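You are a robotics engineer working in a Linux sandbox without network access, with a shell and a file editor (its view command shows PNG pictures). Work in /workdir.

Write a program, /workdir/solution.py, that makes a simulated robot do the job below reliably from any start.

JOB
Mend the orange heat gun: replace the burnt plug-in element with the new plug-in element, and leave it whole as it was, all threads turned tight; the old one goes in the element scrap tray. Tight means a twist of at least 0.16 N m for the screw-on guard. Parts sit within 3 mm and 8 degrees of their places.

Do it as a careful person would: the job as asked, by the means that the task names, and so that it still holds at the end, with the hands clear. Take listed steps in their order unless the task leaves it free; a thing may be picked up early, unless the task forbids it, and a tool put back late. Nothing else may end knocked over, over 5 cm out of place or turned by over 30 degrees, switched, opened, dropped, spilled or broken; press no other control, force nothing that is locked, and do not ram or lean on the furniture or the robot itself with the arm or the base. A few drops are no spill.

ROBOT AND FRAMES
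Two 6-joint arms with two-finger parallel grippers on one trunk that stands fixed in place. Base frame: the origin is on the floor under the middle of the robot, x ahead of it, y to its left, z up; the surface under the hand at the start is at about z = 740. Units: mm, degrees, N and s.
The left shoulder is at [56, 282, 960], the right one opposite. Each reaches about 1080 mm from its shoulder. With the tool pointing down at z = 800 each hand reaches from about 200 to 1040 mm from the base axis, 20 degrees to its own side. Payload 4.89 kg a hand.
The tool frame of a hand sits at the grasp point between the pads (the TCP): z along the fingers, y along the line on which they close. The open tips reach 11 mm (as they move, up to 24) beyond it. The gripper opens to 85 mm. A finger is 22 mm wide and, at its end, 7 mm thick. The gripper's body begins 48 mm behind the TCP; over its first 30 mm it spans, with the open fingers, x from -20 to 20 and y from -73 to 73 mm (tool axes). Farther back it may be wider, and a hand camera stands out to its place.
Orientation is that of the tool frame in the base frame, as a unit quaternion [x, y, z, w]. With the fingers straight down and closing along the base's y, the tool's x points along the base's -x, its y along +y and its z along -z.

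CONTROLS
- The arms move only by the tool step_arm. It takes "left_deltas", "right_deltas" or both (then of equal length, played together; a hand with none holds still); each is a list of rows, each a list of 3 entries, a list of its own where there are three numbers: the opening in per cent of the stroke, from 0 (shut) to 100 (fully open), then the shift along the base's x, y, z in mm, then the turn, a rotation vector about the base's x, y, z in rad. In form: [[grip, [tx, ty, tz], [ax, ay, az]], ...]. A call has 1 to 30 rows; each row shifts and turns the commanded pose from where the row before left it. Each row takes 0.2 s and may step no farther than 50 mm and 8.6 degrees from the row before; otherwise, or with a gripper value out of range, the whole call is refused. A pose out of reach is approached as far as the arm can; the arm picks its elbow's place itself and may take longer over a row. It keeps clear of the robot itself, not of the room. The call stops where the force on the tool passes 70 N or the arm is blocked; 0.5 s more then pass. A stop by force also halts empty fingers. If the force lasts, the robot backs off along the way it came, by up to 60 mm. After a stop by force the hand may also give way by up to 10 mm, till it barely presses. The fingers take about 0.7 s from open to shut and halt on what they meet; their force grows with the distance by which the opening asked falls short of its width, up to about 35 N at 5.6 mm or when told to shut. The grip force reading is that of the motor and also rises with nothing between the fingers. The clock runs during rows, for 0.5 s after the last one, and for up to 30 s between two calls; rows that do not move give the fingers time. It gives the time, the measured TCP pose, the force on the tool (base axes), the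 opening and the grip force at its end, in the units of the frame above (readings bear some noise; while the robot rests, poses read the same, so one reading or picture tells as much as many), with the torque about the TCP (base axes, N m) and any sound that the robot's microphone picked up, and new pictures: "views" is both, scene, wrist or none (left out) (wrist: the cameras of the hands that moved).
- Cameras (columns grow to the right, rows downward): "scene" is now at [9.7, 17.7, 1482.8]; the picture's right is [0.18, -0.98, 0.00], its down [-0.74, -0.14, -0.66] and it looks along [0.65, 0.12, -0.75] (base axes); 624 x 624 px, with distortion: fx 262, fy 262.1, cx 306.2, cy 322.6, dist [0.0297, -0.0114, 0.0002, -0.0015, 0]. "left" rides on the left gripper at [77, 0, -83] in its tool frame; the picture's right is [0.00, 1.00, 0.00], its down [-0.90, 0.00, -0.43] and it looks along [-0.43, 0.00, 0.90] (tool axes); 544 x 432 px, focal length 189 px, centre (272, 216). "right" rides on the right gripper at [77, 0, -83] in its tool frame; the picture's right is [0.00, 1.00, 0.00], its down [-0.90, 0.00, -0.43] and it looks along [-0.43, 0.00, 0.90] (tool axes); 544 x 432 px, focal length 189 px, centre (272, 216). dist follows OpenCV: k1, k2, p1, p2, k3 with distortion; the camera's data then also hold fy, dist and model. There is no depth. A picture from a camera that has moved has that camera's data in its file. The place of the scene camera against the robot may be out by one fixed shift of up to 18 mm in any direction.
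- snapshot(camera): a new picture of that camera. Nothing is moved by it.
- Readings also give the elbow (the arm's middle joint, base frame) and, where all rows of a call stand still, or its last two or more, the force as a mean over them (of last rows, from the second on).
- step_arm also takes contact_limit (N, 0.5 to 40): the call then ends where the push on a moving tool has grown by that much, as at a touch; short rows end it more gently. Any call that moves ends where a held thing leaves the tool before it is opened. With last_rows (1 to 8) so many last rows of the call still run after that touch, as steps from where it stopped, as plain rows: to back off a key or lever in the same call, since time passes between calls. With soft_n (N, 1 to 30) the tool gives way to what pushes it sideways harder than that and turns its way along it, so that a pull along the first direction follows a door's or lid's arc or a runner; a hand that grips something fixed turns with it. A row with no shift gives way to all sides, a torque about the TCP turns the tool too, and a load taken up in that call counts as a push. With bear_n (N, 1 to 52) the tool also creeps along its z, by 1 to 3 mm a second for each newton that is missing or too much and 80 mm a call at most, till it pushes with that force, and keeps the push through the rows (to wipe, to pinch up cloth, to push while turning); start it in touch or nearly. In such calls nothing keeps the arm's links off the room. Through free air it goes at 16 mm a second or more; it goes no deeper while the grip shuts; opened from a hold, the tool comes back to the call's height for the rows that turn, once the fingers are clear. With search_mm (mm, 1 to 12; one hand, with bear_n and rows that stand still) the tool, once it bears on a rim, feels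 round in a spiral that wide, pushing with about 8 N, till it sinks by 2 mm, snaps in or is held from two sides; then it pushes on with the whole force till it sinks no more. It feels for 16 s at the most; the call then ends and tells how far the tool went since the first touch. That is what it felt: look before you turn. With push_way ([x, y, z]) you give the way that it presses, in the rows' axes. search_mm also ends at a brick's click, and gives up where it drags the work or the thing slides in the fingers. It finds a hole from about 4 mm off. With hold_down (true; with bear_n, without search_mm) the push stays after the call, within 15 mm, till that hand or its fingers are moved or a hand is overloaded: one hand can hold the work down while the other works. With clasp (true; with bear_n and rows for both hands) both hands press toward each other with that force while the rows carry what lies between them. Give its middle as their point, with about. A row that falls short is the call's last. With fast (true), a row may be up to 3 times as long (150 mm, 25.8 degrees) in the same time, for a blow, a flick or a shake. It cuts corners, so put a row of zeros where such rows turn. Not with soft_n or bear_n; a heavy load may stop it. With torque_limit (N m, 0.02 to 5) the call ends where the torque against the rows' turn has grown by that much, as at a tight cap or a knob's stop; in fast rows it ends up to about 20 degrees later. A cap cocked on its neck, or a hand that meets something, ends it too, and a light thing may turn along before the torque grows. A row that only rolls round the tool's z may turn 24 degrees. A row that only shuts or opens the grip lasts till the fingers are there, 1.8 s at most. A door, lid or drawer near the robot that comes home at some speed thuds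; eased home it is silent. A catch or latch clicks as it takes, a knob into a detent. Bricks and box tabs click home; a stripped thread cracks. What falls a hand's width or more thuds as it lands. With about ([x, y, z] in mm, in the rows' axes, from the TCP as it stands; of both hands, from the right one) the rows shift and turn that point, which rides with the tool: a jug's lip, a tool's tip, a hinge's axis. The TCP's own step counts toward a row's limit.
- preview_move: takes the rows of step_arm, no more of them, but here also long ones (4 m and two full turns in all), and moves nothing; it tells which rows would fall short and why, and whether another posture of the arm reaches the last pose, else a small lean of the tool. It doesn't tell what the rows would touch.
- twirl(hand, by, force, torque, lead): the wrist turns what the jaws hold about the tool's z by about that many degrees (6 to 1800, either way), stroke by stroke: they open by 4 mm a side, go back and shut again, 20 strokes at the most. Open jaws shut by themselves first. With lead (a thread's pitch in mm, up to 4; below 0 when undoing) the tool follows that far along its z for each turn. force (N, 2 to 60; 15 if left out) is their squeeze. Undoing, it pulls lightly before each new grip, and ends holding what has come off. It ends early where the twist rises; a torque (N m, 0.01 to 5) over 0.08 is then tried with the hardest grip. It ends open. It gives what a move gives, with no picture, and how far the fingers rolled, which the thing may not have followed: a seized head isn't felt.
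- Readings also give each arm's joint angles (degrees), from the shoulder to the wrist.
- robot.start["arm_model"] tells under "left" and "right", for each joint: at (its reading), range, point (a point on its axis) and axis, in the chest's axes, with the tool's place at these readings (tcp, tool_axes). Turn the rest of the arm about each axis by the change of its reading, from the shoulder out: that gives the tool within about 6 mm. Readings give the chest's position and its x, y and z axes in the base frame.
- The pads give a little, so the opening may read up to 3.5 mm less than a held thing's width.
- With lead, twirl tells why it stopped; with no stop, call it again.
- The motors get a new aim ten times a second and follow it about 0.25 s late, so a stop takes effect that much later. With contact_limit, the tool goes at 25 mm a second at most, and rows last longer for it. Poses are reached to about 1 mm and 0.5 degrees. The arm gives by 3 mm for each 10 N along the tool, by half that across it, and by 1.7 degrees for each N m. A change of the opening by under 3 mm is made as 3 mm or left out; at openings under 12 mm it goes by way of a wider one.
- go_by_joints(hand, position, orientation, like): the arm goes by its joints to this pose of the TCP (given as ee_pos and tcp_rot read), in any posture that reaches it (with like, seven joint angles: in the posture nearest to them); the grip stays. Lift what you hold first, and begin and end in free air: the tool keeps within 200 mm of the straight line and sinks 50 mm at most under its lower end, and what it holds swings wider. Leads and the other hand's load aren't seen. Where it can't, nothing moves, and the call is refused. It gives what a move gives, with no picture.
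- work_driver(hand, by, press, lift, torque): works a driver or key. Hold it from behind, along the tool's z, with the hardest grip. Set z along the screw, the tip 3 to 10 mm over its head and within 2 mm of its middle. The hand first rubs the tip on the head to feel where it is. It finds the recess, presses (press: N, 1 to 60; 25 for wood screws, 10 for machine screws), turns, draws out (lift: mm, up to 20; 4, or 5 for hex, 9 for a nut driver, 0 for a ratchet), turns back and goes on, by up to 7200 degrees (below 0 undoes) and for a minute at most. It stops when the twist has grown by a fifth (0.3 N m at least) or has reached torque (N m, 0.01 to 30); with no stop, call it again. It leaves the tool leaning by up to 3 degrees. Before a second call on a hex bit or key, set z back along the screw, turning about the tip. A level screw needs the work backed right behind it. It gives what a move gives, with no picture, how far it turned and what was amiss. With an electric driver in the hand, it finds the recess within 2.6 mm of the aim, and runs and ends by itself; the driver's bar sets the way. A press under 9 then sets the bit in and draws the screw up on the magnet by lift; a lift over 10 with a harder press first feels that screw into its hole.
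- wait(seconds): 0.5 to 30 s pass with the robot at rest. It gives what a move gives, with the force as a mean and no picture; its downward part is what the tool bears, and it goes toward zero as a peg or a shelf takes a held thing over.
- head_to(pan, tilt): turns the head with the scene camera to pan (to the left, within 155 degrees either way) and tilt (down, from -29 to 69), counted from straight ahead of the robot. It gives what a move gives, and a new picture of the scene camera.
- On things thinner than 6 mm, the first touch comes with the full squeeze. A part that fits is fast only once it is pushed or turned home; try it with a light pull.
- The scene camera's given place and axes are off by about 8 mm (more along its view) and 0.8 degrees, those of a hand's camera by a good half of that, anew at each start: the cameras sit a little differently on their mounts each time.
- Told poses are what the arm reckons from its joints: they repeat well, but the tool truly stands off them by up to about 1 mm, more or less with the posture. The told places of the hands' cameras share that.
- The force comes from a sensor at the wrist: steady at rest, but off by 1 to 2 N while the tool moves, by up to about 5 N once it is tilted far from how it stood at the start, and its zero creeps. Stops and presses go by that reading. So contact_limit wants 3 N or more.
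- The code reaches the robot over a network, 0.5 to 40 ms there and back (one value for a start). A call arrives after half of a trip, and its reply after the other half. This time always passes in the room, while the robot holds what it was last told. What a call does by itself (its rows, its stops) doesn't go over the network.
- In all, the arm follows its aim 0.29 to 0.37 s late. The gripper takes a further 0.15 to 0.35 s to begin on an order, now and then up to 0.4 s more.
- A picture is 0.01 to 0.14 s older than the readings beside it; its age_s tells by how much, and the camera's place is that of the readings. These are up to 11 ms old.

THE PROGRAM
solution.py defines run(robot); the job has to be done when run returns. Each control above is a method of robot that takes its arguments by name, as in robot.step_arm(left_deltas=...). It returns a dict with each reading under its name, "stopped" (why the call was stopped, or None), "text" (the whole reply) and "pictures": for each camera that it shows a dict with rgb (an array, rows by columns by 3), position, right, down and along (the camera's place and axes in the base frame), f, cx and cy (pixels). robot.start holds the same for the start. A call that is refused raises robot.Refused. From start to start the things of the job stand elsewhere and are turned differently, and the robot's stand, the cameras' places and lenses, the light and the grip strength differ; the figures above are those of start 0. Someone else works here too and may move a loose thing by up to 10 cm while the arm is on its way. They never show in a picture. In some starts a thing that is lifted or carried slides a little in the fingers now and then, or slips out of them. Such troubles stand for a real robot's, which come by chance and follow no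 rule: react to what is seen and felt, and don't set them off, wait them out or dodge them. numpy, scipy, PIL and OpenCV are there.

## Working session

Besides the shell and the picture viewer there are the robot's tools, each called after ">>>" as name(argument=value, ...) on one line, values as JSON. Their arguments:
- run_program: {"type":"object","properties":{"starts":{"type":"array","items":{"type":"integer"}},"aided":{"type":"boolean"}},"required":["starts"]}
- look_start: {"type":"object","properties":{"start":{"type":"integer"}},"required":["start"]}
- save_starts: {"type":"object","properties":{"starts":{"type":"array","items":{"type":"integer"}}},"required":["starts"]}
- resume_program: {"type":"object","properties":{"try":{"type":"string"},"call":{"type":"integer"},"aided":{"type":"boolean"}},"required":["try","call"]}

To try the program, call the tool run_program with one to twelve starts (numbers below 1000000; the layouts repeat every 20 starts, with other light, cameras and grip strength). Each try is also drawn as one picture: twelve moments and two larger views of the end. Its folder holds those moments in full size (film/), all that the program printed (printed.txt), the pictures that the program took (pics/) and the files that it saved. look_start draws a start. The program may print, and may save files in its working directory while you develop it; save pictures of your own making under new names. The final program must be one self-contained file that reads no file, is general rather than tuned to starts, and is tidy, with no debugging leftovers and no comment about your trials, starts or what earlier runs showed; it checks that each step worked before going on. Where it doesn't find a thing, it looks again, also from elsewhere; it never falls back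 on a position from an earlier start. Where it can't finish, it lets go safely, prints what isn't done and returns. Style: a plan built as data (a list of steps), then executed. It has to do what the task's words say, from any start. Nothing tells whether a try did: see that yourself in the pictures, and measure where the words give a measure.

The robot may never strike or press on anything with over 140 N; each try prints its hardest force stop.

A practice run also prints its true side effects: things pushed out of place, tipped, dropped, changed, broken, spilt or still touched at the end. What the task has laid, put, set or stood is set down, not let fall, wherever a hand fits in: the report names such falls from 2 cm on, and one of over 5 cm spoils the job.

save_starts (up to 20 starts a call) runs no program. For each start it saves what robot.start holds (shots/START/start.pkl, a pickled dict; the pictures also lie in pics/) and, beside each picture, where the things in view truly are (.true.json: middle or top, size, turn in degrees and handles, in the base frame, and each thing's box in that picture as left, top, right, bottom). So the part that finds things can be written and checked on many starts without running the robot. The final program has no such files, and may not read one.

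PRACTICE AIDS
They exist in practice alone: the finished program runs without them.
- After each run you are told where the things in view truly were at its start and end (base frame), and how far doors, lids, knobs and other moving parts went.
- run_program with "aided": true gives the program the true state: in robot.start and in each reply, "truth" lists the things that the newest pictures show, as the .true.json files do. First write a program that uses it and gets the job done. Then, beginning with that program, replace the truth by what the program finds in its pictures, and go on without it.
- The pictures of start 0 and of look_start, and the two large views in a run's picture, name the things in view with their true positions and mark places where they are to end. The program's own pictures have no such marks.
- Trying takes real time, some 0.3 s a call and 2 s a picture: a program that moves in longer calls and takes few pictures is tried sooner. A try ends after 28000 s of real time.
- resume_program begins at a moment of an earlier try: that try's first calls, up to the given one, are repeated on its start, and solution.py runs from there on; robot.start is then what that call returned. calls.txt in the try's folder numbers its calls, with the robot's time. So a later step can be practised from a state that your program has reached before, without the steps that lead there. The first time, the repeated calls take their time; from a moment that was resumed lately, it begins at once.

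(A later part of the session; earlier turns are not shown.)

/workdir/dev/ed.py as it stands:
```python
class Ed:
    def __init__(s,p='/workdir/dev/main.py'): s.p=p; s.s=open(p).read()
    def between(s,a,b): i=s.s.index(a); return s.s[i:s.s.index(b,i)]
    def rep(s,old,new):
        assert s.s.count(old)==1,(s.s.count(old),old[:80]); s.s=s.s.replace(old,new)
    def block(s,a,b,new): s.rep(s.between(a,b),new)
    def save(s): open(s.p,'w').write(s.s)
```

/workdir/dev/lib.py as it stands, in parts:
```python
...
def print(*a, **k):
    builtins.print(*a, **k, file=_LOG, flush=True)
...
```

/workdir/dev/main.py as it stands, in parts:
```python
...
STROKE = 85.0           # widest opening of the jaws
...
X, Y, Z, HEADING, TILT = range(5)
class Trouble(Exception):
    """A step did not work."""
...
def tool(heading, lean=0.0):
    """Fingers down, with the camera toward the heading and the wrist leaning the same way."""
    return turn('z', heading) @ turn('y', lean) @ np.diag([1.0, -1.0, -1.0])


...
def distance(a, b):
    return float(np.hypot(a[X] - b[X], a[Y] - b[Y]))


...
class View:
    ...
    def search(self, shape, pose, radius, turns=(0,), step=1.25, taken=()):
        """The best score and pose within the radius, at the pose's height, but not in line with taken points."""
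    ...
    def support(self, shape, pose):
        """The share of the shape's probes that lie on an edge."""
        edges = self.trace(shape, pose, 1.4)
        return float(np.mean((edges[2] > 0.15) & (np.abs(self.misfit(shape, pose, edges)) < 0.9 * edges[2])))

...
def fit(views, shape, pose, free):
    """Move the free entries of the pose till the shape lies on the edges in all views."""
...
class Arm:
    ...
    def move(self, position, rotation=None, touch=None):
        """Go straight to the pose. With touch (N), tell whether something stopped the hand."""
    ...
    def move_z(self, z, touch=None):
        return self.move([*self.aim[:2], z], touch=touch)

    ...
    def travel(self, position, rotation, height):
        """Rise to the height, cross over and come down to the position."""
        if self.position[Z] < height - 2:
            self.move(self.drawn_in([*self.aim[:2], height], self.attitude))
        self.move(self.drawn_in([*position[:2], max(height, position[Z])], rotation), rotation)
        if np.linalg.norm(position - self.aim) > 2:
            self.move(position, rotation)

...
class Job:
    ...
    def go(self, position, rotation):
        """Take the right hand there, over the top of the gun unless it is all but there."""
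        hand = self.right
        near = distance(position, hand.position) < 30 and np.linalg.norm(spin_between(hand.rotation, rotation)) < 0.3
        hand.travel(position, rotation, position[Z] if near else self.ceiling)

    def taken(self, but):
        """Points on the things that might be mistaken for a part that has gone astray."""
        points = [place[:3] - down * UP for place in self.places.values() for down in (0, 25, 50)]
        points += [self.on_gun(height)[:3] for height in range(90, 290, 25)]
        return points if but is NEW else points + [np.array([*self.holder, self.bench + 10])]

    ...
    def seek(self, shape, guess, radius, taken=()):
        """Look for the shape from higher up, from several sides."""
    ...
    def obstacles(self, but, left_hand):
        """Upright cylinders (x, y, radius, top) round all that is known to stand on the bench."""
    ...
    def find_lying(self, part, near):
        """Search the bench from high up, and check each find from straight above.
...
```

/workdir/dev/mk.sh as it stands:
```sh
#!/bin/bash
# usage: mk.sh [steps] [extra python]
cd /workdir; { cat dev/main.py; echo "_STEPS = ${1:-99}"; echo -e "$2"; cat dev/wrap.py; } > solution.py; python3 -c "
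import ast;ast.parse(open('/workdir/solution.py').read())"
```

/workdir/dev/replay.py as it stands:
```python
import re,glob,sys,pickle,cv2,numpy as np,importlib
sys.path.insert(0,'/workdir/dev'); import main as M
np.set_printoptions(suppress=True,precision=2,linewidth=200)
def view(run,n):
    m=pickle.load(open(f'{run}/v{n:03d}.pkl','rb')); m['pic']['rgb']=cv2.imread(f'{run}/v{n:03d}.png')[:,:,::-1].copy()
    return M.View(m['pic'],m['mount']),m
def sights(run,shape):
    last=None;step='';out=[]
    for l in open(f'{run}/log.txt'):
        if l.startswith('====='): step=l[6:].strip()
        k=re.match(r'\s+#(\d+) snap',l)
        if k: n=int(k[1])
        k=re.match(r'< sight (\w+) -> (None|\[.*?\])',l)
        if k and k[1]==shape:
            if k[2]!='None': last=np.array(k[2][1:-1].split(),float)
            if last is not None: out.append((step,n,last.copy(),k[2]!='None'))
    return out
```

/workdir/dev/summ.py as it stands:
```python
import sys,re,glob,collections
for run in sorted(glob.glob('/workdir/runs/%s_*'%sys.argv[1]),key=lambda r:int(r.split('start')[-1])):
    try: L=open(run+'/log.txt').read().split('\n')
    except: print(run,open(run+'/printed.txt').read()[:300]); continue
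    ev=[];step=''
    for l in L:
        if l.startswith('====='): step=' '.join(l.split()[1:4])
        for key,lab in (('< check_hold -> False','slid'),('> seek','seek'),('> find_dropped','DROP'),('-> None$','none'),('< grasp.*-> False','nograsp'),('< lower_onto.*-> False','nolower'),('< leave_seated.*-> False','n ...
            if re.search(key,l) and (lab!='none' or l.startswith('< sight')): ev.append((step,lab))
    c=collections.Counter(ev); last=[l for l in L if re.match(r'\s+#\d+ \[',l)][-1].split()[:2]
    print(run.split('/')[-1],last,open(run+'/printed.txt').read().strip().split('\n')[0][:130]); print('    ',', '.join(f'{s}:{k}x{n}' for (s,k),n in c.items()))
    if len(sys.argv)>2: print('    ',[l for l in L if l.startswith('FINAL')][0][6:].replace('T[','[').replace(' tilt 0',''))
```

View /workdir/pics/cap16b.png

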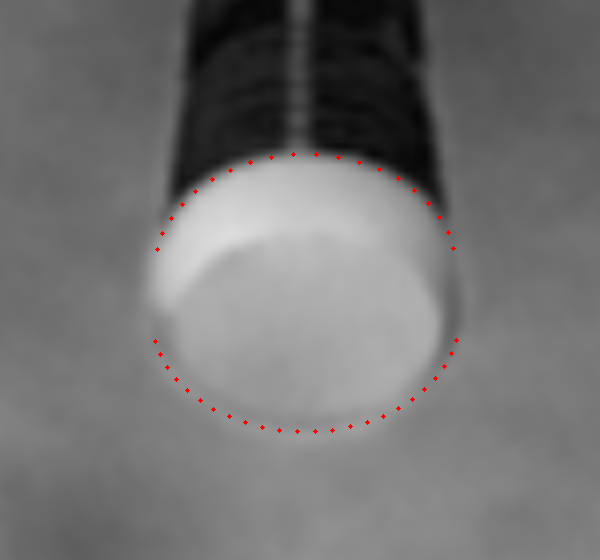

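```bash
cd /workdir; cat > dev/t25.py <<'E'
from replay import *
run='runs/061_start16'
v,m=view(run,368)
rgb=m['pic']['rgb']
print('cap',rgb[230:238,268:278].reshape(-1,3).mean(0),'bench',rgb[248:256,268:278].reshape(-1,3).mean(0),'side',rgb[212:216,268:278].reshape(-1,3).mean(0))
cv2.imwrite('pics/cap16c.png',cv2.resize(rgb[150:290,200:345,::-1],None,fx=5,fy=5,interpolation=cv2.INTER_CUBIC))
E
python3 dev/t25.py; grep -n "sight cap" runs/061_start16/log.txt | tail -20 | cut -c1-200
```

```text
cap [101.24  81.36  65.41] bench [ 86.45 129.32  97.38] side [118.17  94.7   74.92]
243:< sight cap -> None
300:< sight cap -> [ 439.68 -249.62 831.26 -82.64 0. ] support 0.93
308:< sight cap -> [ 439.43 -248.65 831.26 -82.64 0. ] support 0.52
314:< sight cap -> None
320:< sight cap -> [ 439.57 -249.09 831.26 -82.64 0. ] support 0.52
326:< sight cap -> None
332:< sight cap -> None
338:< sight cap -> [ 439.97 -249.52 831.26 -82.64 0. ] support 0.93
344:< sight cap -> None
350:< sight cap -> [ 439.82 -249.73 831.26 -82.64 0. ] support 0.93
356:< sight cap -> None
362:< sight cap -> [ 439.83 -249.98 831.26 -82.64 0. ] support 0.95
368:< sight cap -> None
374:< sight cap -> [ 439.47 -249.91 831.26 -82.64 0. ] support 0.89
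380:< sight cap -> None
386:< sight cap -> [ 439.52 -249.96 831.26 -82.64 0. ] support 0.91
392:< sight cap -> None
398:< sight cap -> [ 439.98 -249.72 831.26 -82.64 0. ] support 0.95
404:< sight cap -> None
410:< sight cap -> [ 439.93 -249.91 831.26 -82.64 0. ] support 0.91
```

View /workdir/pics/cap16c.png

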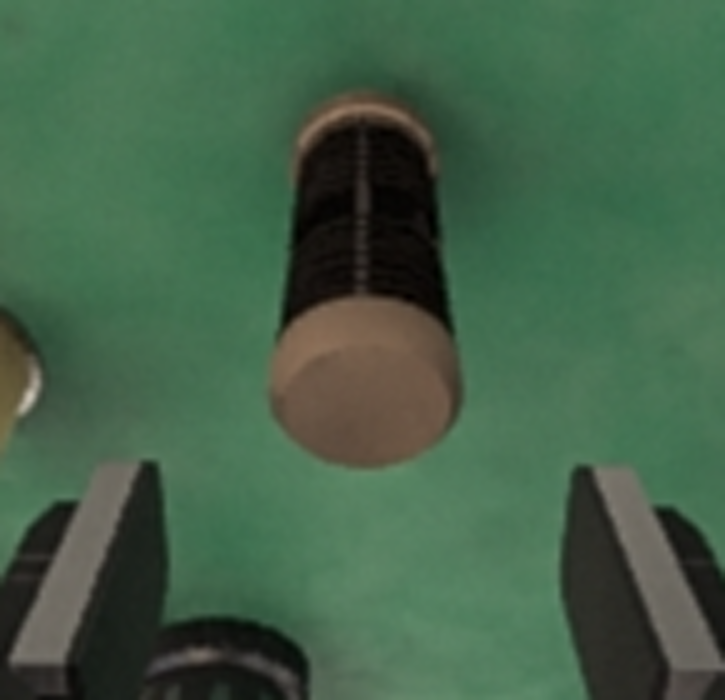

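```bash
cd /workdir; ls runs | wc -l; ls runs | tail -60 | tr '\n' ' '; cat > dev/t26.py <<'E'
from replay import *
import collections
res=collections.defaultdict(list)
for run in sorted(glob.glob('runs/0[3-6]*_start*')):
    try: S=sights(run,'cap')
    except Exception: continue
    for step,n,p,ok in S:
        if not ok: continue
        try: v,m=view(run,n)
        except Exception: continue
        a=M.fit([v],M.CAP,p,(0,1)); sa=v.support(M.CAP,a); ca=v.search(M.CAP,p,3)[0]
        rgb=cv2.GaussianBlur(np.asarray(m['pic']['rgb'],np.float32),(0,0),0.6); r,g,b=cv2.split(rgb)
        v.layers['tan']=np.minimum.reduce([r,1.25*g,1.6*b,1.1*r-0.9*(g-r)])
        c=M.fit([v],M.CAP,p,(0,1)); sc=v.support(M.CAP,c); cc=v.search(M.CAP,p,3)[0]
        away=(v.origin-p[:3])[:2]; away/=np.linalg.norm(away)
        res[step[:22]].append((sa,sc,ca,cc,(c-a)[:2]@away,np.linalg.norm((c-a)[:2])))
for k,r in res.items():
    r=np.array(r); print(k,len(r),'mean',r.mean(0),'min',r.min(0),'max',r[:,4:].max(0))
E
time python3 dev/t26.py
```

```text
169
043_start59 043_start60 043_start61 043_start62 043_start63 043_start64 043_start65 043_start66 043_start67 043_start68 043_start69 044_start58 044_start62 044_start67 045_start0 045_start16 045_start2 046_start70 046_start71 046_start72 046_start73 046_start74 046_start75 046_start76 046_start77 046_start78 046_start79 046_start80 046_start81 047_start82 047_start83 047_start84 047_start85 047_start86 047_start87 047_start88 047_start89 047_start90 047_start91 048_start90 049_start90 050_start90 051_start90 052_start90 053_start90 054_start83 055_start83 056_start83 057_start83 058_start82 058_start83 058_start90 059_start82 060_start90 061_start16 061_start5 061_start7 061_start82 061_start83 061_start90 pull the burnt element 319 mean [ 0.89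  0.91  0.89  0.92 -0.05  0.09] min [ 0.5   0.52  0.46  0.54 -0.62  0.  ] max [1.28 1.35]
plug the new element i 350 mean [ 0.98  0.98  1.    1.   -0.04  0.06] min [ 0.48  0.41  0.66  0.68 -0.19  0.  ] max [0.49 0.79]
put the tube and its s 190 mean [ 0.99  0.98  1.    1.   -0.02  0.04] min [ 0.82  0.8   0.97  0.97 -0.12  0.  ] max [0.01 0.21]
real	0m53.431s
user	0m43.318s
sys	0m2.145s
```

```bash
cd /workdir; python3 - <<'E'
import sys; sys.path.insert(0,'dev')
from ed import Ed
e=Ed()
e.rep("""                           green=green - (red + blue) / 2, tan=np.minimum.reduce([red, 1.25 * green, 1.6 * blue]))
""","""                           green=green - (red + blue) / 2,
                           tan=np.minimum.reduce([red, 1.25 * green, 1.6 * blue, 2 * red - 0.9 * green]))
""")
e.save()
E
grep -n "take_fallen noz" -A22 runs/061_start90/log.txt | cut -c1-260 | head -70; for r in runs/0[3-6]*; do n=$(grep -c "take_fallen noz" $r/log.txt 2>/dev/null); [ "${n:-0}" != 0 ] && echo $r $n $(grep -c "left the tool" $r/log.txt); done
```

```text
171:> take_fallen nozzle [294.52 138.78 740. 216. 0. ] 22 [216. 396.]
172-  #188 [217] r step_ p=[284.7 212.7 1084.1] h=-82.5 z=[0.2 0.0] j7=-38.6 f=[0.3 0.1 -0.1] w=67.3 e=[-0.1 -0.2 0.1][0.0 -0.1 0.1] 
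173-  #190 [219] r step_ p=[294.8 137.4 1084.7] h=-144.3 z=[-0.1 0.1] j7=18.5 f=[0.0 -0.2 0.3] w=67.3 e=[-0.6 -0.1 0.7][0.1 0.1 -0.3] 
174-  #191 [222] r step_ p=[295.1 137.8 836.6] h=-144.1 z=[-0.1 0.1] j7=18.4 f=[0.0 -0.1 0.2] w=67.3 e=[-0.3 0.3 -0.4][0.1 0.1 -0.1] 
175-  #192 [225] r step_* p=[295.1 137.8 767.0] h=-144.1 z=[-0.1 0.1] j7=18.4 f=[-0.1 0.0 0.4] w=67.3 e=[-0.3 0.3 -0.0][0.1 0.1 -0.1] 
176-  #193 [227] r step_ p=[295.1 137.8 767.0] h=-144.1 z=[-0.1 0.1] j7=18.4 f=[0.1 -0.3 0.4] w=43.6 e=[-0.3 0.3 -0.0][0.1 0.1 -0.1] 
177-  #194 [229] r step_ p=[294.9 137.8 890.0] h=-144.1 z=[-0.1 0.1] j7=18.4 f=[0.5 -0.4 -0.7] w=43.6 e=[-0.5 0.3 -0.0][0.1 0.1 -0.1] 
178:< take_fallen nozzle -> 216.00 T[nozzle [284, 130, 878] top 910 yaw -52 tilt 113]
179-  #196 [231] r step_ p=[294.9 138.4 1083.9] h=-144.1 z=[-0.2 -0.1] j7=18.5 f=[0.0 0.0 -0.4] w=43.6 e=[-0.4 0.8 -0.1][-0.1 0.2 -0.1] 
180-  #198 [233] r step_ p=[385.1 74.6 1083.1] h=-103.2 z=[-0.3 0.4] j7=-33.4 f=[0.1 -0.4 0.0] w=0.0 ## heard: thud | stopped in row 6 (right hand): the held thing left the tool; the commanded pose is now the measured one
181-> seek slot [385.1 74.6 798. -82.55 0. ] 150 ([ 728.94 -100.79 833. ] [ 728.94 -100.79 808. ] [ 728.94 -100.79 783. ] [648.81 69.31 830. ] [648.81 69.31 855. ] [648.81 69.31 880. ] [648.81 69.31 905. ] [648.81 69.31 930. ] [648.81 69.31 955. ] [648.81 69.3
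182-  #203 [234] r step_ p=[384.8 74.7 1084.5] h=-82.6 z=[0.1 0.1] j7=-53.9 f=[0.0 -0.2 0.2] w=85.3 e=[-0.3 0.1 0.5][0.1 -0.1 -0.1] ## heard: thud
183-  #204 [236] r step_ p=[385.1 74.4 928.2] h=-82.6 z=[0.1 0.1] j7=-53.8 f=[0.5 -0.2 0.3] w=85.3 e=[0.0 -0.2 0.2][0.1 -0.1 -0.1] 
184-  #205 snapshot
185-< sight slot -> None
186-  #210 [246] r step_ p=[385.1 74.4 1084.2] h=-82.6 z=[0.1 0.1] j7=-53.8 f=[0.5 -0.3 -0.1] w=85.3 e=[0.0 -0.2 0.2][0.1 -0.1 -0.1] 
187-  #212 [247] r step_ p=[325.6 24.7 1084.2] h=-82.6 z=[0.1 0.2] j7=-53.3 f=[0.4 -0.3 -0.2] w=85.3 e=[0.5 0.1 0.2][0.2 -0.1 -0.1] 
188-  #213 [249] r step_ p=[324.8 24.8 928.3] h=-82.6 z=[-0.1 0.1] j7=-53.2 f=[0.5 -0.3 0.2] w=85.3 e=[-0.3 0.2 0.3][0.1 0.1 -0.1] 
189-  #214 snapshot
190-< sight slot -> None
191-  #219 [258] r step_ p=[324.7 24.8 1083.8] h=-82.6 z=[-0.1 0.1] j7=-53.2 f=[0.4 0.0 -0.1] w=85.3 e=[-0.3 0.2 -0.2][0.1 0.1 -0.1] 
192-  #221 [259] r step_ p=[325.5 125.0 1083.9] h=-82.6 z=[-0.1 -0.1] j7=-46.2 f=[0.2 -0.2 0.0] w=85.3 e=[0.4 0.4 -0.1][-0.1 0.1 -0.1] 
193-  #222 [261] r step_ p=[325.6 124.3 928.5] h=-82.6 z=[-0.1 0.1] j7=-46.2 f=[0.1 -0.3 0.2] w=85.3 e=[0.5 -0.3 0.5][0.1 0.1 -0.1] 
194-  #223 snapshot
195-< sight slot -> None
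196-  #228 [271] r step_ p=[325.5 124.5 1084.0] h=-82.6 z=[-0.1 0.1] j7=-46.2 f=[0.2 -0.3 -0.2] w=85.3 e=[0.3 -0.0 -0.0][0.1 0.1 -0.1] 
197-  #230 [273] r step_ p=[385.4 -15.4 1084.2] h=-82.6 z=[-0.2 0.1] j7=-61.2 f=[0.1 0.1 -0.2] w=85.3 e=[0.3 -0.0 0.2][0.1 0.2 -0.1] 
198-  #231 [274] r step_ p=[385.7 -15.7 928.0] h=-82.6 z=[-0.2 -0.0] j7=-61.2 f=[0.5 -0.4 0.2] w=85.3 e=[0.6 -0.3 -0.0][-0.0 0.2 -0.1] 
199-  #232 snapshot
200-< sight slot -> None
runs/058_start82 1 0
runs/058_start83 4 0
runs/061_start90 2 1
```

```bash
cd /workdir; python3 - <<'E'
import sys; sys.path.insert(0,'dev')
from ed import Ed
e=Ed()
e.block("""            upturned = part.foot and self.seek(""","""    def find_lying(""",'''            upturned = part.foot and self.seek(part.foot, standing, 150, self.taken(part))
            fallen = self.find_lying(part, near) if upturned is None else upturned
            if upturned is None and distance(fallen, near) > 110:
                near = fallen       # that far off it may yet be standing, so look again from there
                continue
            with suppress(Dropped):
                (self.stand_up if upturned is None else self.lay_down)(part, fallen)
            near = self.right.position
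        raise Trouble(f'the {part.name} cannot be stood up')

''')
e.rep("""        for _ in range(6):
            self.right.opening = STROKE
            standing""","""        for _ in range(9):
            self.right.opening = STROKE
            standing""")
e.rep('''    def leave_on_bench(self):''','''    def carry_low(self, spot, rotation):
        """Bring a fallen part over the spot; rise to the ceiling only if something tall is near the way."""
        hand, position = self.right, np.array([*spot[:2], self.bench + LOW])
        way = np.linspace(hand.position[:2], spot[:2], 20)
        barred = any(top > LOW - 35 and np.linalg.norm(way - (x, y), axis=1).min() < radius + 115
                     for x, y, radius, top in self.obstacles(None, self.gun_held))
        hand.travel(position, rotation, self.ceiling if barred else position[Z])

    def leave_on_bench(self):''')
e.rep("self.go(np.array([*spot[:2], self.bench + 150]), tool(90))","self.carry_low(spot, tool(90))")
e.rep("self.go(np.array([*spot[:2], self.bench + 150]), tool(heading - pose[HEADING] - 90))","self.carry_low(spot, tool(heading - pose[HEADING] - 90))")
e.rep("hand.move_z(self.bench + 150)","hand.move_z(self.bench + LOW)")
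e.rep("hand.move([*spot[:2], self.bench + 150], tool(90, -lean))","hand.move([*spot[:2], self.bench + LOW], tool(90, -lean))")
e.rep("GOOD_MATCH = 0.8 ","LOW = 150.0             # height of the TCP over the bench at which a fallen part is carried\nGOOD_MATCH = 0.8 ")
e.save()
E
grep -n "def retrieve" -A24 dev/main.py; grep -n "" runs/061_start7/log.txt | grep -E "TEST|retrieve|find_lying|look_down|take_fallen|seek|stand_up" | cut -c1-220
```

```text
1036:    def retrieve(self, part, near):
1037-        """The pose of a part that has gone astray near a point; if it has fallen over, it is stood up first."""
1038-        print(f'Looking for the {part.name} on the bench.')
1039-        self.places.pop(part, None)
1040-        for _ in range(9):
1041-            self.right.opening = STROKE
1042-            standing = np.array([*near[:2], self.bench + part.height, self.heading, 0.0])
1043-            pose = self.seek(part.shape, standing, 150, self.taken(part))
1044-            if pose is not None:
1045-                return pose
1046-            upturned = part.foot and self.seek(part.foot, standing, 150, self.taken(part))
1047-            fallen = self.find_lying(part, near) if upturned is None else upturned
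1048-            if upturned is None and distance(fallen, near) > 110:
1049-                near = fallen       # that far off it may yet be standing, so look again from there
1050-                continue
1051-            with suppress(Dropped):
1052-                (self.stand_up if upturned is None else self.lay_down)(part, fallen)
1053-            near = self.right.position
1054-        raise Trouble(f'the {part.name} cannot be stood up')
1055-
1056-    def find_lying(self, part, near):
1057-        """Search the bench from high up, and check each find from straight above.
1058-
1059-        A part that lies against something or at the bench's edge makes only a fair match.
1060-        """
133:TEST DROP guard 434.01876443335624 190.62473387267184
148:> retrieve guard [ 454.3 -80.5 1040.6]
149:> seek bore [454.3 -80.5 796.01 -82.22 0. ] 150 ([681.66 -99.89 834.01] [681.66 -99.89 809.01] [681.66 -99.89 784.01] [421.62 -79.67 799.01] [421.62 -79.67 774.01] [421.62 -79.67 749.01] [603.54 69.94 831.01] [603.54
173:< seek bore -> None
174:> seek gfoot [454.3 -80.5 796.01 -82.22 0. ] 150 ([681.66 -99.89 834.01] [681.66 -99.89 809.01] [681.66 -99.89 784.01] [421.62 -79.67 799.01] [421.62 -79.67 774.01] [421.62 -79.67 749.01] [603.54 69.94 831.01] [603.5
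200:< seek gfoot -> None
201:> find_lying guard [ 454.3 -80.5 1040.6]
209:< look_down_on guard -> (0.93 [446.58 257.1 740. 336. 0. ]) T[guard [433, 261, 767] top 795 yaw -105 tilt 0]
210:< find_lying guard -> [446.58 257.1 740. 336. 0. ] T[guard [433, 261, 767] top 795 yaw -105 tilt 0]
211:> stand_up guard [446.58 257.1 740. 336. 0. ]
213:> take_fallen guard [446.58 257.1 740. 336. 0. ] 28 [336. 516.]
```

```bash
cd /workdir; cp dev/main.py dev/main_v13.py; bash dev/mk.sh; python3 -m pyflakes dev/main.py 2>&1 | head
```

```text
python3.13: No module named pyflakes
```

>>> run_program(starts=[92,93,94,95,96,97,98,99,100,101,102,103])

```text
start 92: the program ran to its end; ended at 620 s after 365 calls; force stops 0; side effects: none; picture: runs/062_start92/film.png
truly, at the start (base frame, mm): flanged outlet tube middle [650.0, 70.0, 931.0], turned -90.0 degrees; new plug-in element middle [730.0, -100.0, 788.0], turned -90.0 degrees; screw-on guard middle [650.0, 70.0, 899.0], turned -90.0 degrees; wide nozzle middle [650.0, 70.0, 991.0], turned -90.0 degrees; element scrap tray top [604.0, -249.0, 744.0], turned -80.0 degrees
truly, at the end (base frame, mm): flanged outlet tube middle [649.0, 70.0, 931.0], turned -90.0 degrees; new plug-in element middle [649.0, 70.0, 917.0], turned -90.0 degrees; screw-on guard middle [649.0, 70.0, 900.0], turned -89.0 degrees; wide nozzle middle [649.0, 70.0, 991.0], turned -92.0 degrees; burnt plug-in element middle [606.0, -250.0, 789.0], turned -91.0 degrees; element scrap tray top [604.0, -249.0, 744.0], turned -80.0 degrees; stripped gun body middle [650.0, 135.0, 815.0], turned -90.0 degrees; hot end leaflet middle [889.0, 389.0, 873.0], turned -100.0 degrees; element scrap tray middle [604.0, -249.0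, 757.0], turned -80.0 degrees; guide pillar middle [655.0, 595.0, 777.0], turned -90.0 degrees
The heat gun is mended.

start 93: the program ran to its end; ended at 672 s after 381 calls; force stops 0; side effects: none; picture: runs/062_start93/film.png
truly, at the start (base frame, mm): flanged outlet tube middle [600.0, 220.0, 931.0], turned -90.0 degrees; new plug-in element middle [680.0, 50.0, 788.0], turned -90.0 degrees; screw-on guard middle [600.0, 220.0, 899.0], turned -90.0 degrees; wide nozzle middle [600.0, 220.0, 991.0], turned -90.0 degrees; element scrap tray top [470.0, -87.0, 744.0], turned -122.0 degrees; stripped gun body middle [600.0, 285.0, 815.0], turned -90.0 degrees
truly, at the end (base frame, mm): flanged outlet tube middle [599.0, 219.0, 931.0], turned -90.0 degrees; new plug-in element middle [599.0, 219.0, 917.0], turned -90.0 degrees; screw-on guard middle [599.0, 219.0, 899.0], turned -92.0 degrees; wide nozzle middle [599.0, 219.0, 991.0], turned -91.0 degrees; burnt plug-in element middle [469.0, -87.0, 789.0], turned -90.0 degrees; element scrap tray top [470.0, -87.0, 744.0], turned -122.0 degrees; stripped gun body middle [600.0, 284.0, 815.0], turned -90.0 degrees; hot end leaflet middle [818.0, 388.0, 873.0], turned -91.0 degrees; element scrap tray middle [470.0, -87.0, 757.0], turned -122.0 degrees; guide pillar middle [605.0, 745.0, 777.0], turned -90.0 degrees
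The heat gun is mended.

start 94: the program ran to its end; ended at 805 s after 501 calls; force stops 0; side effects: none; picture: runs/062_start94/film.png
truly, at the start (base frame, mm): flanged outlet tube middle [600.0, 70.0, 931.0], turned -90.0 degrees; new plug-in element middle [680.0, -100.0, 788.0], turned -90.0 degrees; screw-on guard middle [600.0, 70.0, 899.0], turned -90.0 degrees; wide nozzle middle [600.0, 70.0, 991.0], turned -90.0 degrees; element scrap tray top [462.0, -228.0, 744.0], turned -121.0 degrees; stripped gun body middle [600.0, 135.0, 815.0], turned -90.0 degrees; element scrap tray middle [462.0, -228.0, 757.0], turned -121.0 degrees
truly, at the end (base frame, mm): flanged outlet tube middle [601.0, 70.0, 931.0], turned -90.0 degrees; new plug-in element middle [601.0, 70.0, 917.0], turned -94.0 degrees; screw-on guard middle [601.0, 70.0, 900.0], turned -89.0 degrees; wide nozzle middle [601.0, 70.0, 991.0], turned -91.0 degrees; burnt plug-in element middle [462.0, -229.0, 789.0], turned -90.0 degrees; element scrap tray top [462.0, -228.0, 744.0], turned -121.0 degrees; stripped gun body middle [601.0, 135.0, 815.0], turned -90.0 degrees; hot end leaflet middle [819.0, 380.0, 873.0], turned -99.0 degrees; element scrap tray middle [462.0, -228.0, 757.0], turned -121.0 degrees; guide pillar middle [605.0, 595.0, 777.0], turned -90.0 degrees
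Putting the new element down to grip it afresh.
Putting the new element down to grip it afresh.
The guard has slipped out of the fingers.
Looking for the guard on the bench.
The heat gun is mended.

start 95: the program ran to its end; ended at 677 s after 388 calls; force stops 0; side effects: none; picture: runs/062_start95/film.png
truly, at the start (base frame, mm): flanged outlet tube middle [650.0, 70.0, 931.0], turned -90.0 degrees; new plug-in element middle [730.0, -100.0, 788.0], turned -90.0 degrees; screw-on guard middle [650.0, 70.0, 899.0], turned -90.0 degrees; wide nozzle middle [650.0, 70.0, 991.0], turned -90.0 degrees; element scrap tray top [518.0, -130.0, 744.0], turned -116.0 degrees; stripped gun body middle [650.0, 135.0, 815.0], turned -90.0 degrees; hot end leaflet middle [816.0, 375.0, 873.0], turned -86.0 degrees
truly, at the end (base frame, mm): flanged outlet tube middle [651.0, 69.0, 931.0], turned -87.0 degrees; new plug-in element middle [651.0, 70.0, 917.0], turned -90.0 degrees; screw-on guard middle [651.0, 70.0, 900.0], turned -90.0 degrees; wide nozzle middle [651.0, 69.0, 991.0], turned -91.0 degrees; burnt plug-in element middle [516.0, -131.0, 789.0], turned -90.0 degrees; element scrap tray top [518.0, -130.0, 744.0], turned -116.0 degrees; stripped gun body middle [651.0, 135.0, 815.0], turned -90.0 degrees; hot end leaflet middle [816.0, 375.0, 873.0], turned -86.0 degrees; element scrap tray middle [518.0, -130.0, 757.0], turned -116.0 degrees; guide pillar middle [655.0, 595.0, 777.0], turned -90.0 degrees
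Looking for the nozzle on the bench.
The heat gun is mended.

start 96: the program ran to its end; ended at 1329 s after 1052 calls; force stops 0; side effects: none; picture: runs/062_start96/film.png
truly, at the start (base frame, mm): flanged outlet tube middle [700.0, 170.0, 931.0], turned -90.0 degrees; new plug-in element middle [780.0, 0.0, 788.0], turned -90.0 degrees; screw-on guard middle [700.0, 170.0, 899.0], turned -90.0 degrees; wide nozzle middle [700.0, 170.0, 991.0], turned -90.0 degrees; element scrap tray top [614.0, -12.0, 744.0], turned 90.0 degrees
truly, at the end (base frame, mm): flanged outlet tube middle [545.0, -170.0, 789.0], turned -90.0 degrees; mica sleeve middle [545.0, -171.0, 760.0], turned -90.0 degrees; new plug-in element middle [701.0, 170.0, 917.0], turned -91.0 degrees; screw-on guard middle [460.0, -36.0, 767.0], turned -91.0 degrees; wide nozzle middle [475.0, 102.0, 769.0], turned 89.0 degrees; burnt plug-in element middle [613.0, -13.0, 789.0], turned -90.0 degrees; element scrap tray top [614.0, -12.0, 744.0], turned 90.0 degrees; stripped gun body middle [701.0, 235.0, 815.0], turned -90.0 degrees; hot end leaflet middle [939.0, 375.0, 873.0], turned -95.0 degrees; element scrap tray middle [614.0, -12.0, 757.0], turned 90.0 degrees; guide pillar middle [705.0, 695.0, 777.0], turned -90.0 degrees
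The nozzle has slipped out of the fingers.
Looking for the nozzle on the bench.
Could not put the tube and its sleeve back: the right hand cannot reach [ 701.  168. 1085.].
Not done: put the tube and its sleeve back; screw the guard on tight; push the nozzle on; let go of the gun; check the gun; take the hands away.

start 97: the program ran to its end; ended at 617 s after 366 calls; force stops 0; side effects: none; picture: runs/062_start97/film.png
truly, at the start (base frame, mm): flanged outlet tube middle [650.0, 70.0, 931.0], turned -90.0 degrees; new plug-in element middle [730.0, -100.0, 788.0], turned -90.0 degrees; screw-on guard middle [650.0, 70.0, 899.0], turned -90.0 degrees; wide nozzle middle [650.0, 70.0, 991.0], turned -90.0 degrees; element scrap tray top [617.0, -122.0, 744.0], turned -72.0 degrees; stripped gun body middle [650.0, 135.0, 815.0], turned -90.0 degrees
truly, at the end (base frame, mm): flanged outlet tube middle [649.0, 69.0, 931.0], turned -91.0 degrees; new plug-in element middle [650.0, 70.0, 917.0], turned -90.0 degrees; screw-on guard middle [650.0, 70.0, 899.0], turned -91.0 degrees; wide nozzle middle [649.0, 69.0, 991.0], turned -92.0 degrees; burnt plug-in element middle [615.0, -124.0, 789.0], turned -90.0 degrees; element scrap tray top [617.0, -122.0, 744.0], turned -72.0 degrees; stripped gun body middle [650.0, 135.0, 815.0], turned -90.0 degrees; hot end leaflet middle [818.0, 410.0, 873.0], turned -85.0 degrees; element scrap tray middle [617.0, -122.0, 757.0], turned -72.0 degrees; guide pillar middle [655.0, 595.0, 777.0], turned -90.0 degrees
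The heat gun is mended.

start 98: the program ran to its end; ended at 877 s after 591 calls; force stops 0; side effects: none; picture: runs/062_start98/film.png
truly, at the start (base frame, mm): flanged outlet tube middle [650.0, 120.0, 931.0], turned -90.0 degrees; new plug-in element middle [730.0, -50.0, 788.0], turned -90.0 degrees; screw-on guard middle [650.0, 120.0, 899.0], turned -90.0 degrees; wide nozzle middle [650.0, 120.0, 991.0], turned -90.0 degrees; element scrap tray top [573.0, -171.0, 744.0], turned -77.0 degrees
truly, at the end (base frame, mm): flanged outlet tube middle [651.0, 120.0, 931.0], turned -95.0 degrees; new plug-in element middle [651.0, 120.0, 917.0], turned -90.0 degrees; screw-on guard middle [651.0, 120.0, 899.0], turned -8.0 degrees; wide nozzle middle [651.0, 120.0, 991.0], turned -92.0 degrees; burnt plug-in element middle [573.0, -172.0, 789.0], turned -93.0 degrees; element scrap tray top [573.0, -171.0, 744.0], turned -77.0 degrees; stripped gun body middle [651.0, 185.0, 815.0], turned -90.0 degrees; hot end leaflet middle [888.0, 315.0, 873.0], turned -85.0 degrees; element scrap tray middle [573.0, -171.0, 757.0], turned -77.0 degrees; guide pillar middle [655.0, 645.0, 777.0], turned -90.0 degrees
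The guard has slipped out of the fingers.
Looking for the guard on the bench.
The guard has slipped out of the fingers.
Looking for the guard on the bench.
The heat gun is mended.

start 99: the program ran to its end; ended at 635 s after 363 calls; force stops 0; side effects: none; picture: runs/062_start99/film.png
truly, at the start (base frame, mm): flanged outlet tube middle [600.0, 120.0, 931.0], turned -90.0 degrees; new plug-in element middle [680.0, -50.0, 788.0], turned -90.0 degrees; screw-on guard middle [600.0, 120.0, 899.0], turned -90.0 degrees; wide nozzle middle [600.0, 120.0, 991.0], turned -90.0 degrees; element scrap tray top [600.0, -211.0, 744.0], turned -95.0 degrees
truly, at the end (base frame, mm): flanged outlet tube middle [599.0, 120.0, 931.0], turned -89.0 degrees; new plug-in element middle [600.0, 120.0, 917.0], turned -90.0 degrees; screw-on guard middle [600.0, 120.0, 899.0], turned -92.0 degrees; wide nozzle middle [599.0, 120.0, 991.0], turned -91.0 degrees; burnt plug-in element middle [599.0, -211.0, 789.0], turned -90.0 degrees; element scrap tray top [600.0, -211.0, 744.0], turned -95.0 degrees; stripped gun body middle [600.0, 185.0, 815.0], turned -90.0 degrees; hot end leaflet middle [797.0, 280.0, 873.0], turned -91.0 degrees; guide pillar middle [605.0, 645.0, 777.0], turned -90.0 degrees; element scrap tray middle [600.0, -211.0, 757.0], turned -95.0 degrees
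The heat gun is mended.

start 100: the program ran to its end; ended at 723 s after 430 calls; force stops 0; side effects: none; picture: runs/062_start100/film.png
truly, at the start (base frame, mm): flanged outlet tube middle [600.0, 120.0, 931.0], turned -90.0 degrees; new plug-in element middle [680.0, -50.0, 788.0], turned -90.0 degrees; screw-on guard middle [600.0, 120.0, 899.0], turned -90.0 degrees; wide nozzle middle [600.0, 120.0, 991.0], turned -90.0 degrees; element scrap tray top [518.0, -162.0, 744.0], turned -95.0 degrees
truly, at the end (base frame, mm): flanged outlet tube middle [599.0, 120.0, 931.0], turned -90.0 degrees; new plug-in element middle [599.0, 121.0, 917.0], turned -93.0 degrees; screw-on guard middle [599.0, 121.0, 900.0], turned -92.0 degrees; wide nozzle middle [599.0, 120.0, 991.0], turned -91.0 degrees; burnt plug-in element middle [519.0, -164.0, 789.0], turned -90.0 degrees; element scrap tray top [518.0, -162.0, 744.0], turned -95.0 degrees; stripped gun body middle [599.0, 186.0, 815.0], turned -90.0 degrees; hot end leaflet middle [788.0, 509.0, 873.0], turned -83.0 degrees; element scrap tray middle [518.0, -162.0, 757.0], turned -95.0 degrees; guide pillar middle [605.0, 645.0, 777.0], turned -90.0 degrees
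The nozzle has slipped out of the fingers.
Looking for the nozzle on the bench.
The heat gun is mended.

start 101: the program ran to its end; ended at 617 s after 359 calls; force stops 0; side effects: none; picture: runs/062_start101/film.png
truly, at the start (base frame, mm): flanged outlet tube middle [600.0, 120.0, 931.0], turned -90.0 degrees; new plug-in element middle [680.0, -50.0, 788.0], turned -90.0 degrees; screw-on guard middle [600.0, 120.0, 899.0], turned -90.0 degrees; wide nozzle middle [600.0, 120.0, 991.0], turned -90.0 degrees; element scrap tray top [462.0, 47.0, 744.0], turned 106.0 degrees; stripped gun body middle [600.0, 185.0, 815.0], turned -90.0 degrees
truly, at the end (base frame, mm): flanged outlet tube middle [600.0, 120.0, 931.0], turned -90.0 degrees; new plug-in element middle [600.0, 121.0, 917.0], turned -91.0 degrees; screw-on guard middle [600.0, 121.0, 899.0], turned -92.0 degrees; wide nozzle middle [600.0, 120.0, 991.0], turned -91.0 degrees; burnt plug-in element middle [462.0, 47.0, 789.0], turned -90.0 degrees; element scrap tray top [462.0, 47.0, 744.0], turned 106.0 degrees; stripped gun body middle [600.0, 186.0, 815.0], turned -90.0 degrees; hot end leaflet middle [806.0, 401.0, 873.0], turned -96.0 degrees; element scrap tray middle [462.0, 47.0, 757.0], turned 106.0 degrees; guide pillar middle [605.0, 645.0, 777.0], turned -90.0 degrees
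The heat gun is mended.

start 102: the program ran to its end; ended at 654 s after 377 calls; force stops 0; side effects: none; picture: runs/062_start102/film.png
truly, at the start (base frame, mm): flanged outlet tube middle [600.0, 120.0, 931.0], turned -90.0 degrees; new plug-in element middle [680.0, -50.0, 788.0], turned -90.0 degrees; screw-on guard middle [600.0, 120.0, 899.0], turned -90.0 degrees; wide nozzle middle [600.0, 120.0, 991.0], turned -90.0 degrees; element scrap tray top [515.0, -209.0, 744.0], turned -98.0 degrees; element scrap tray middle [515.0, -209.0, 757.0], turned -98.0 degrees; stripped gun body middle [600.0, 185.0, 815.0], turned -90.0 degrees
truly, at the end (base frame, mm): flanged outlet tube middle [600.0, 120.0, 931.0], turned -90.0 degrees; new plug-in element middle [600.0, 120.0, 917.0], turned -90.0 degrees; screw-on guard middle [600.0, 120.0, 899.0], turned -89.0 degrees; wide nozzle middle [600.0, 120.0, 991.0], turned -91.0 degrees; burnt plug-in element middle [514.0, -210.0, 789.0], turned -90.0 degrees; element scrap tray top [515.0, -209.0, 744.0], turned -98.0 degrees; stripped gun body middle [600.0, 185.0, 815.0], turned -90.0 degrees; hot end leaflet middle [791.0, 304.0, 873.0], turned -85.0 degrees; element scrap tray middle [515.0, -209.0, 757.0], turned -98.0 degrees; guide pillar middle [605.0, 645.0, 777.0], turned -90.0 degrees
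Looking for the guard on the bench.
The heat gun is mended.

start 103: the program ran to its end; ended at 655 s after 365 calls; force stops 0; side effects: none; picture: runs/062_start103/film.png
truly, at the start (base frame, mm): flanged outlet tube middle [600.0, 170.0, 931.0], turned -90.0 degrees; new plug-in element middle [680.0, 0.0, 788.0], turned -90.0 degrees; screw-on guard middle [600.0, 170.0, 899.0], turned -90.0 degrees; wide nozzle middle [600.0, 170.0, 991.0], turned -90.0 degrees; element scrap tray top [514.0, -15.0, 744.0], turned -77.0 degrees; stripped gun body middle [600.0, 235.0, 815.0], turned -90.0 degrees
truly, at the end (base frame, mm): flanged outlet tube middle [599.0, 169.0, 931.0], turned -94.0 degrees; new plug-in element middle [599.0, 170.0, 917.0], turned -93.0 degrees; screw-on guard middle [599.0, 170.0, 900.0], turned -92.0 degrees; wide nozzle middle [599.0, 169.0, 991.0], turned -91.0 degrees; burnt plug-in element middle [513.0, -17.0, 789.0], turned -90.0 degrees; element scrap tray top [514.0, -15.0, 744.0], turned -77.0 degrees; stripped gun body middle [599.0, 235.0, 815.0], turned -90.0 degrees; hot end leaflet middle [808.0, 394.0, 873.0], turned -87.0 degrees; element scrap tray middle [514.0, -15.0, 757.0], turned -77.0 degrees; guide pillar middle [605.0, 695.0, 777.0], turned -90.0 degrees
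The heat gun is mended.
```

```bash
cd /workdir; python3 dev/summ.py 062; tail -42 runs/062_start96/log.txt | cut -c1-250
```

```text
062_start92 ['#365', '[620]'] The heat gun is mended.
     
062_start93 ['#381', '[672]'] The heat gun is mended.
     measure the gun:nonex1, measure the gun:seekx1
062_start94 ['#501', '[805]'] Putting the new element down to grip it afresh.
     plug the new:slidx1, screw the guard:DROPx1, screw the guard:seekx1
062_start95 ['#388', '[677]'] Looking for the nozzle on the bench.
     push the nozzle:nonex1, push the nozzle:seekx1
062_start96 ['#1052', '[1329]'] The nozzle has slipped out of the fingers.
     pull the nozzle:thudx2, pull the nozzle:DROPx1, pull the nozzle:nonex57, pull the nozzle:seekx13, put the tube:REACHx2
062_start97 ['#366', '[617]'] The heat gun is mended.
     
062_start98 ['#591', '[877]'] The guard has slipped out of the fingers.
     screw the guard:DROPx2, screw the guard:seekx4, screw the guard:nonex10
062_start99 ['#363', '[635]'] The heat gun is mended.
     
062_start100 ['#430', '[723]'] The nozzle has slipped out of the fingers.
     push the nozzle:DROPx1, push the nozzle:seekx1
062_start101 ['#359', '[617]'] The heat gun is mended.
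     
062_start102 ['#377', '[654]'] Looking for the guard on the bench.
     screw the guard:nonex1, screw the guard:seekx1
062_start103 ['#365', '[655]'] The heat gun is mended.
     
  #1018 [1285] r step_ p=[673.4 162.2 1084.0] h=-82.5 z=[-0.9 5.9] j7=-64.6 f=[0.1 1.0 -0.3] w=60.5 e=[-0.5 -0.1 -0.8][0.0 0.1 0.2] 
  #1020 [1288] r step_ p=[546.1 -171.1 1084.4] h=-82.5 z=[-1.0 6.0] j7=-87.4 f=[0.0 1.6 0.5] w=60.5 e=[-0.6 -0.4 -0.4][0.1 0.2 0.3] 
  #1021 [1291] r step_ p=[546.1 -171.0 876.0] h=-82.5 z=[-0.9 5.9] j7=-87.4 f=[-0.2 1.0 0.6] w=60.5 e=[-0.6 -0.3 -0.8][0.0 0.1 0.3] 
  #1022 snapshot
< sight rim -> [ 547.17 -170.49 838.77 -82.7 0. ] support 1.00
< locate outlet tube -> [ 547.17 -170.49 838.77 -82.7 0. ] 
< grip_heading outlet tube -> -82.70 
> grasp outlet tube [ 547.17 -170.49 838.77 -82.7 0. ] -82.70
  #1023 [1292] r step_ p=[545.3 -171.1 864.7] h=-83.0 z=[-0.8 5.9] j7=-86.9 f=[0.2 0.5 0.9] w=60.5 e=[-0.7 -0.5 -0.1][0.0 0.1 -0.3] 
  #1024 [1293] r step_ p=[545.4 -171.1 864.7] h=-83.0 z=[-0.8 5.9] j7=-86.9 f=[-0.3 0.9 0.6] w=60.5 e=[-0.6 -0.5 -0.1][0.0 0.1 -0.3] 
  #1025 [1294] r step_ p=[546.5 -171.0 864.8] h=-82.5 z=[-0.9 5.9] j7=-87.4 f=[-0.2 1.0 0.3] w=60.5 e=[0.5 -0.4 0.0][0.0 0.1 0.3] 
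  #1026 snapshot
< sight rim -> [ 546.95 -170.56 838.77 -82.7 0. ] support 1.00
  #1027 [1297] r step_* p=[546.0 -171.0 813.4] h=-82.5 z=[-0.9 5.9] j7=-87.4 f=[-0.2 0.5 0.7] w=60.5 e=[0.0 -0.4 -0.4][0.0 0.1 0.3] 
  #1028 [1298] r step_ p=[546.1 -171.0 813.7] h=-82.5 z=[-0.9 5.9] j7=-87.4 f=[0.0 0.8 0.9] w=60.5 e=[0.1 -0.4 -0.1][0.0 0.1 0.3] 
  #1029 [1300] r step_ p=[546.1 -171.1 813.7] h=-82.5 z=[-0.9 5.9] j7=-87.4 f=[-0.3 0.5 1.4] w=35.6 e=[0.1 -0.4 -0.1][0.0 0.1 0.2] 
  #1030 snapshot
< fit_in_hand view -> [ 546.8 -169.21 837.66 -82.44 -0.14]  expected [ 547.28 -170.47 838.77 -82.44 0.02] support 1.00
< grasp outlet tube -> True 
  #1031 [1301] r step_ p=[546.1 -171.1 853.9] h=-82.5 z=[-0.9 5.9] j7=-87.4 f=[-0.2 0.7 -0.7] w=35.6 e=[0.1 -0.4 0.2][0.0 0.1 0.2] 
< pick_up outlet tube -> None 
  #1033 [1303] r step_ p=[545.4 -171.2 1084.9] h=-82.5 z=[-0.9 5.9] j7=-87.4 f=[0.0 0.8 -1.1] w=35.6 e=[-0.6 -0.4 0.1][0.0 0.1 0.1] 
  #1034 preview right hand would fall short: row 1 (row 1: joint 3 at its end (1 is at the shoulder); short by 11.0 mm and 0.0 degrees; no clear posture reaches the last pose from here; it does with the tool turned by [12.0, -9.0, -1.0] degrees about
  #1036 [1306] r step_ p=[673.2 161.3 1083.7] h=-82.5 z=[-0.9 5.9] j7=-64.7 f=[-0.3 0.7 -0.6] w=35.6 e=[0.0 -0.3 -1.1][0.0 0.1 0.3] 
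  #1037 [1307] r step_ p=[690.3 165.6 1083.4] h=-82.9 z=[-0.4 6.0] j7=-64.5 f=[-0.2 1.0 -0.6] w=35.6 e=[-10.9 -2.7 -1.4][0.0 -0.4 -0.3] ## right hand out of reach, approached as far as the arm can: row 1 (row 1: joint 3 at its end (1 is at the should
  #1038 [1308] r step_ p=[691.5 164.5 1083.2] h=-82.9 z=[-0.4 6.0] j7=-64.6 f=[-0.6 1.0 -0.9] w=35.6 e=[-9.7 -3.8 -1.6][0.0 -0.4 -0.3] ## right hand out of reach, approached as far as the arm can: row 1 (row 1: joint 3 at its end (1 is at the shoulde
< free_spot outlet tube -> [ 546.43 -171.59 838.77 -82.7 0. ] 
> set_down [ 546.43 -171.59 838.77 -82.7 0. ]
  #1040 [1311] r step_ p=[544.9 -171.6 1084.8] h=-82.4 z=[-0.7 6.1] j7=-87.5 f=[-0.1 1.2 -0.4] w=35.6 e=[-0.5 0.6 0.0][0.2 -0.1 0.2] 
  #1041 [1314] r step_ p=[545.6 -171.4 873.3] h=-82.4 z=[-0.7 6.1] j7=-87.5 f=[0.2 1.3 0.6] w=35.6 e=[0.2 0.8 -0.4][0.2 -0.1 0.2] 
  #1042 [1317] r step_* p=[545.3 -171.6 814.0] h=-82.4 z=[-0.7 6.1] j7=-87.5 f=[0.1 0.6 1.2] w=35.6 ## stopped in row 3 (right hand): TOUCH
  #1043 [1319] r step_ p=[545.3 -171.6 814.0] h=-82.9 z=[-0.6 6.0] j7=-87.0 f=[-0.3 0.7 0.6] w=58.4 e=[0.0 0.0 0.0][-0.1 -0.1 -0.5] 
  #1044 [1320] r step_ p=[545.1 -171.5 877.2] h=-82.9 z=[-0.6 6.0] j7=-86.9 f=[-0.4 0.9 -0.6] w=58.4 e=[-0.2 0.1 0.2][-0.1 -0.1 -0.5] 
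  #1045 snapshot
< sight rim -> [ 545.95 -171.04 838.77 -82.7 0. ] support 1.00
< set_down [ 546.43 -171.59 838.77 -82.7 0. ] -> True
  #1046 [1322] r step_ p=[545.2 -171.5 877.2] h=-82.9 z=[-0.6 6.0] j7=-86.9 f=[-0.1 0.7 -0.4] w=85.2 e=[-0.0 0.1 0.2][-0.1 -0.0 -0.4] 
  #1048 [1324] r step_ p=[545.5 -171.6 1084.4] h=-82.9 z=[-0.6 6.0] j7=-87.0 f=[-0.1 1.1 -0.5] w=85.2 e=[0.2 -0.0 -0.4][-0.1 -0.0 -0.4] 
  #1050 [1326] r step_ p=[550.8 -30.9 1124.3] h=-83.0 z=[-0.1 0.1] j7=-71.0 f=[-0.2 0.4 0.0] w=85.2 e=[-0.7 -0.3 -0.5][0.1 0.1 -0.3] 
  #1051 [1327] l step_ p=[700.7 239.3 814.9] h=89.8 z=[0.0 -28.6] j7=-97.8 f=[0.6 -0.6 -0.9] w=72.0 
  #1052 [1329] l step_ p=[699.6 315.1 943.8] h=89.8 z=[0.0 -28.6] j7=-105.6 f=[0.7 -1.0 -0.9] w=72.0 
FINAL        lean 6 jaw [-1.63 -1.21 -0.7  -1.28 -0.72 -0.9 ]
```

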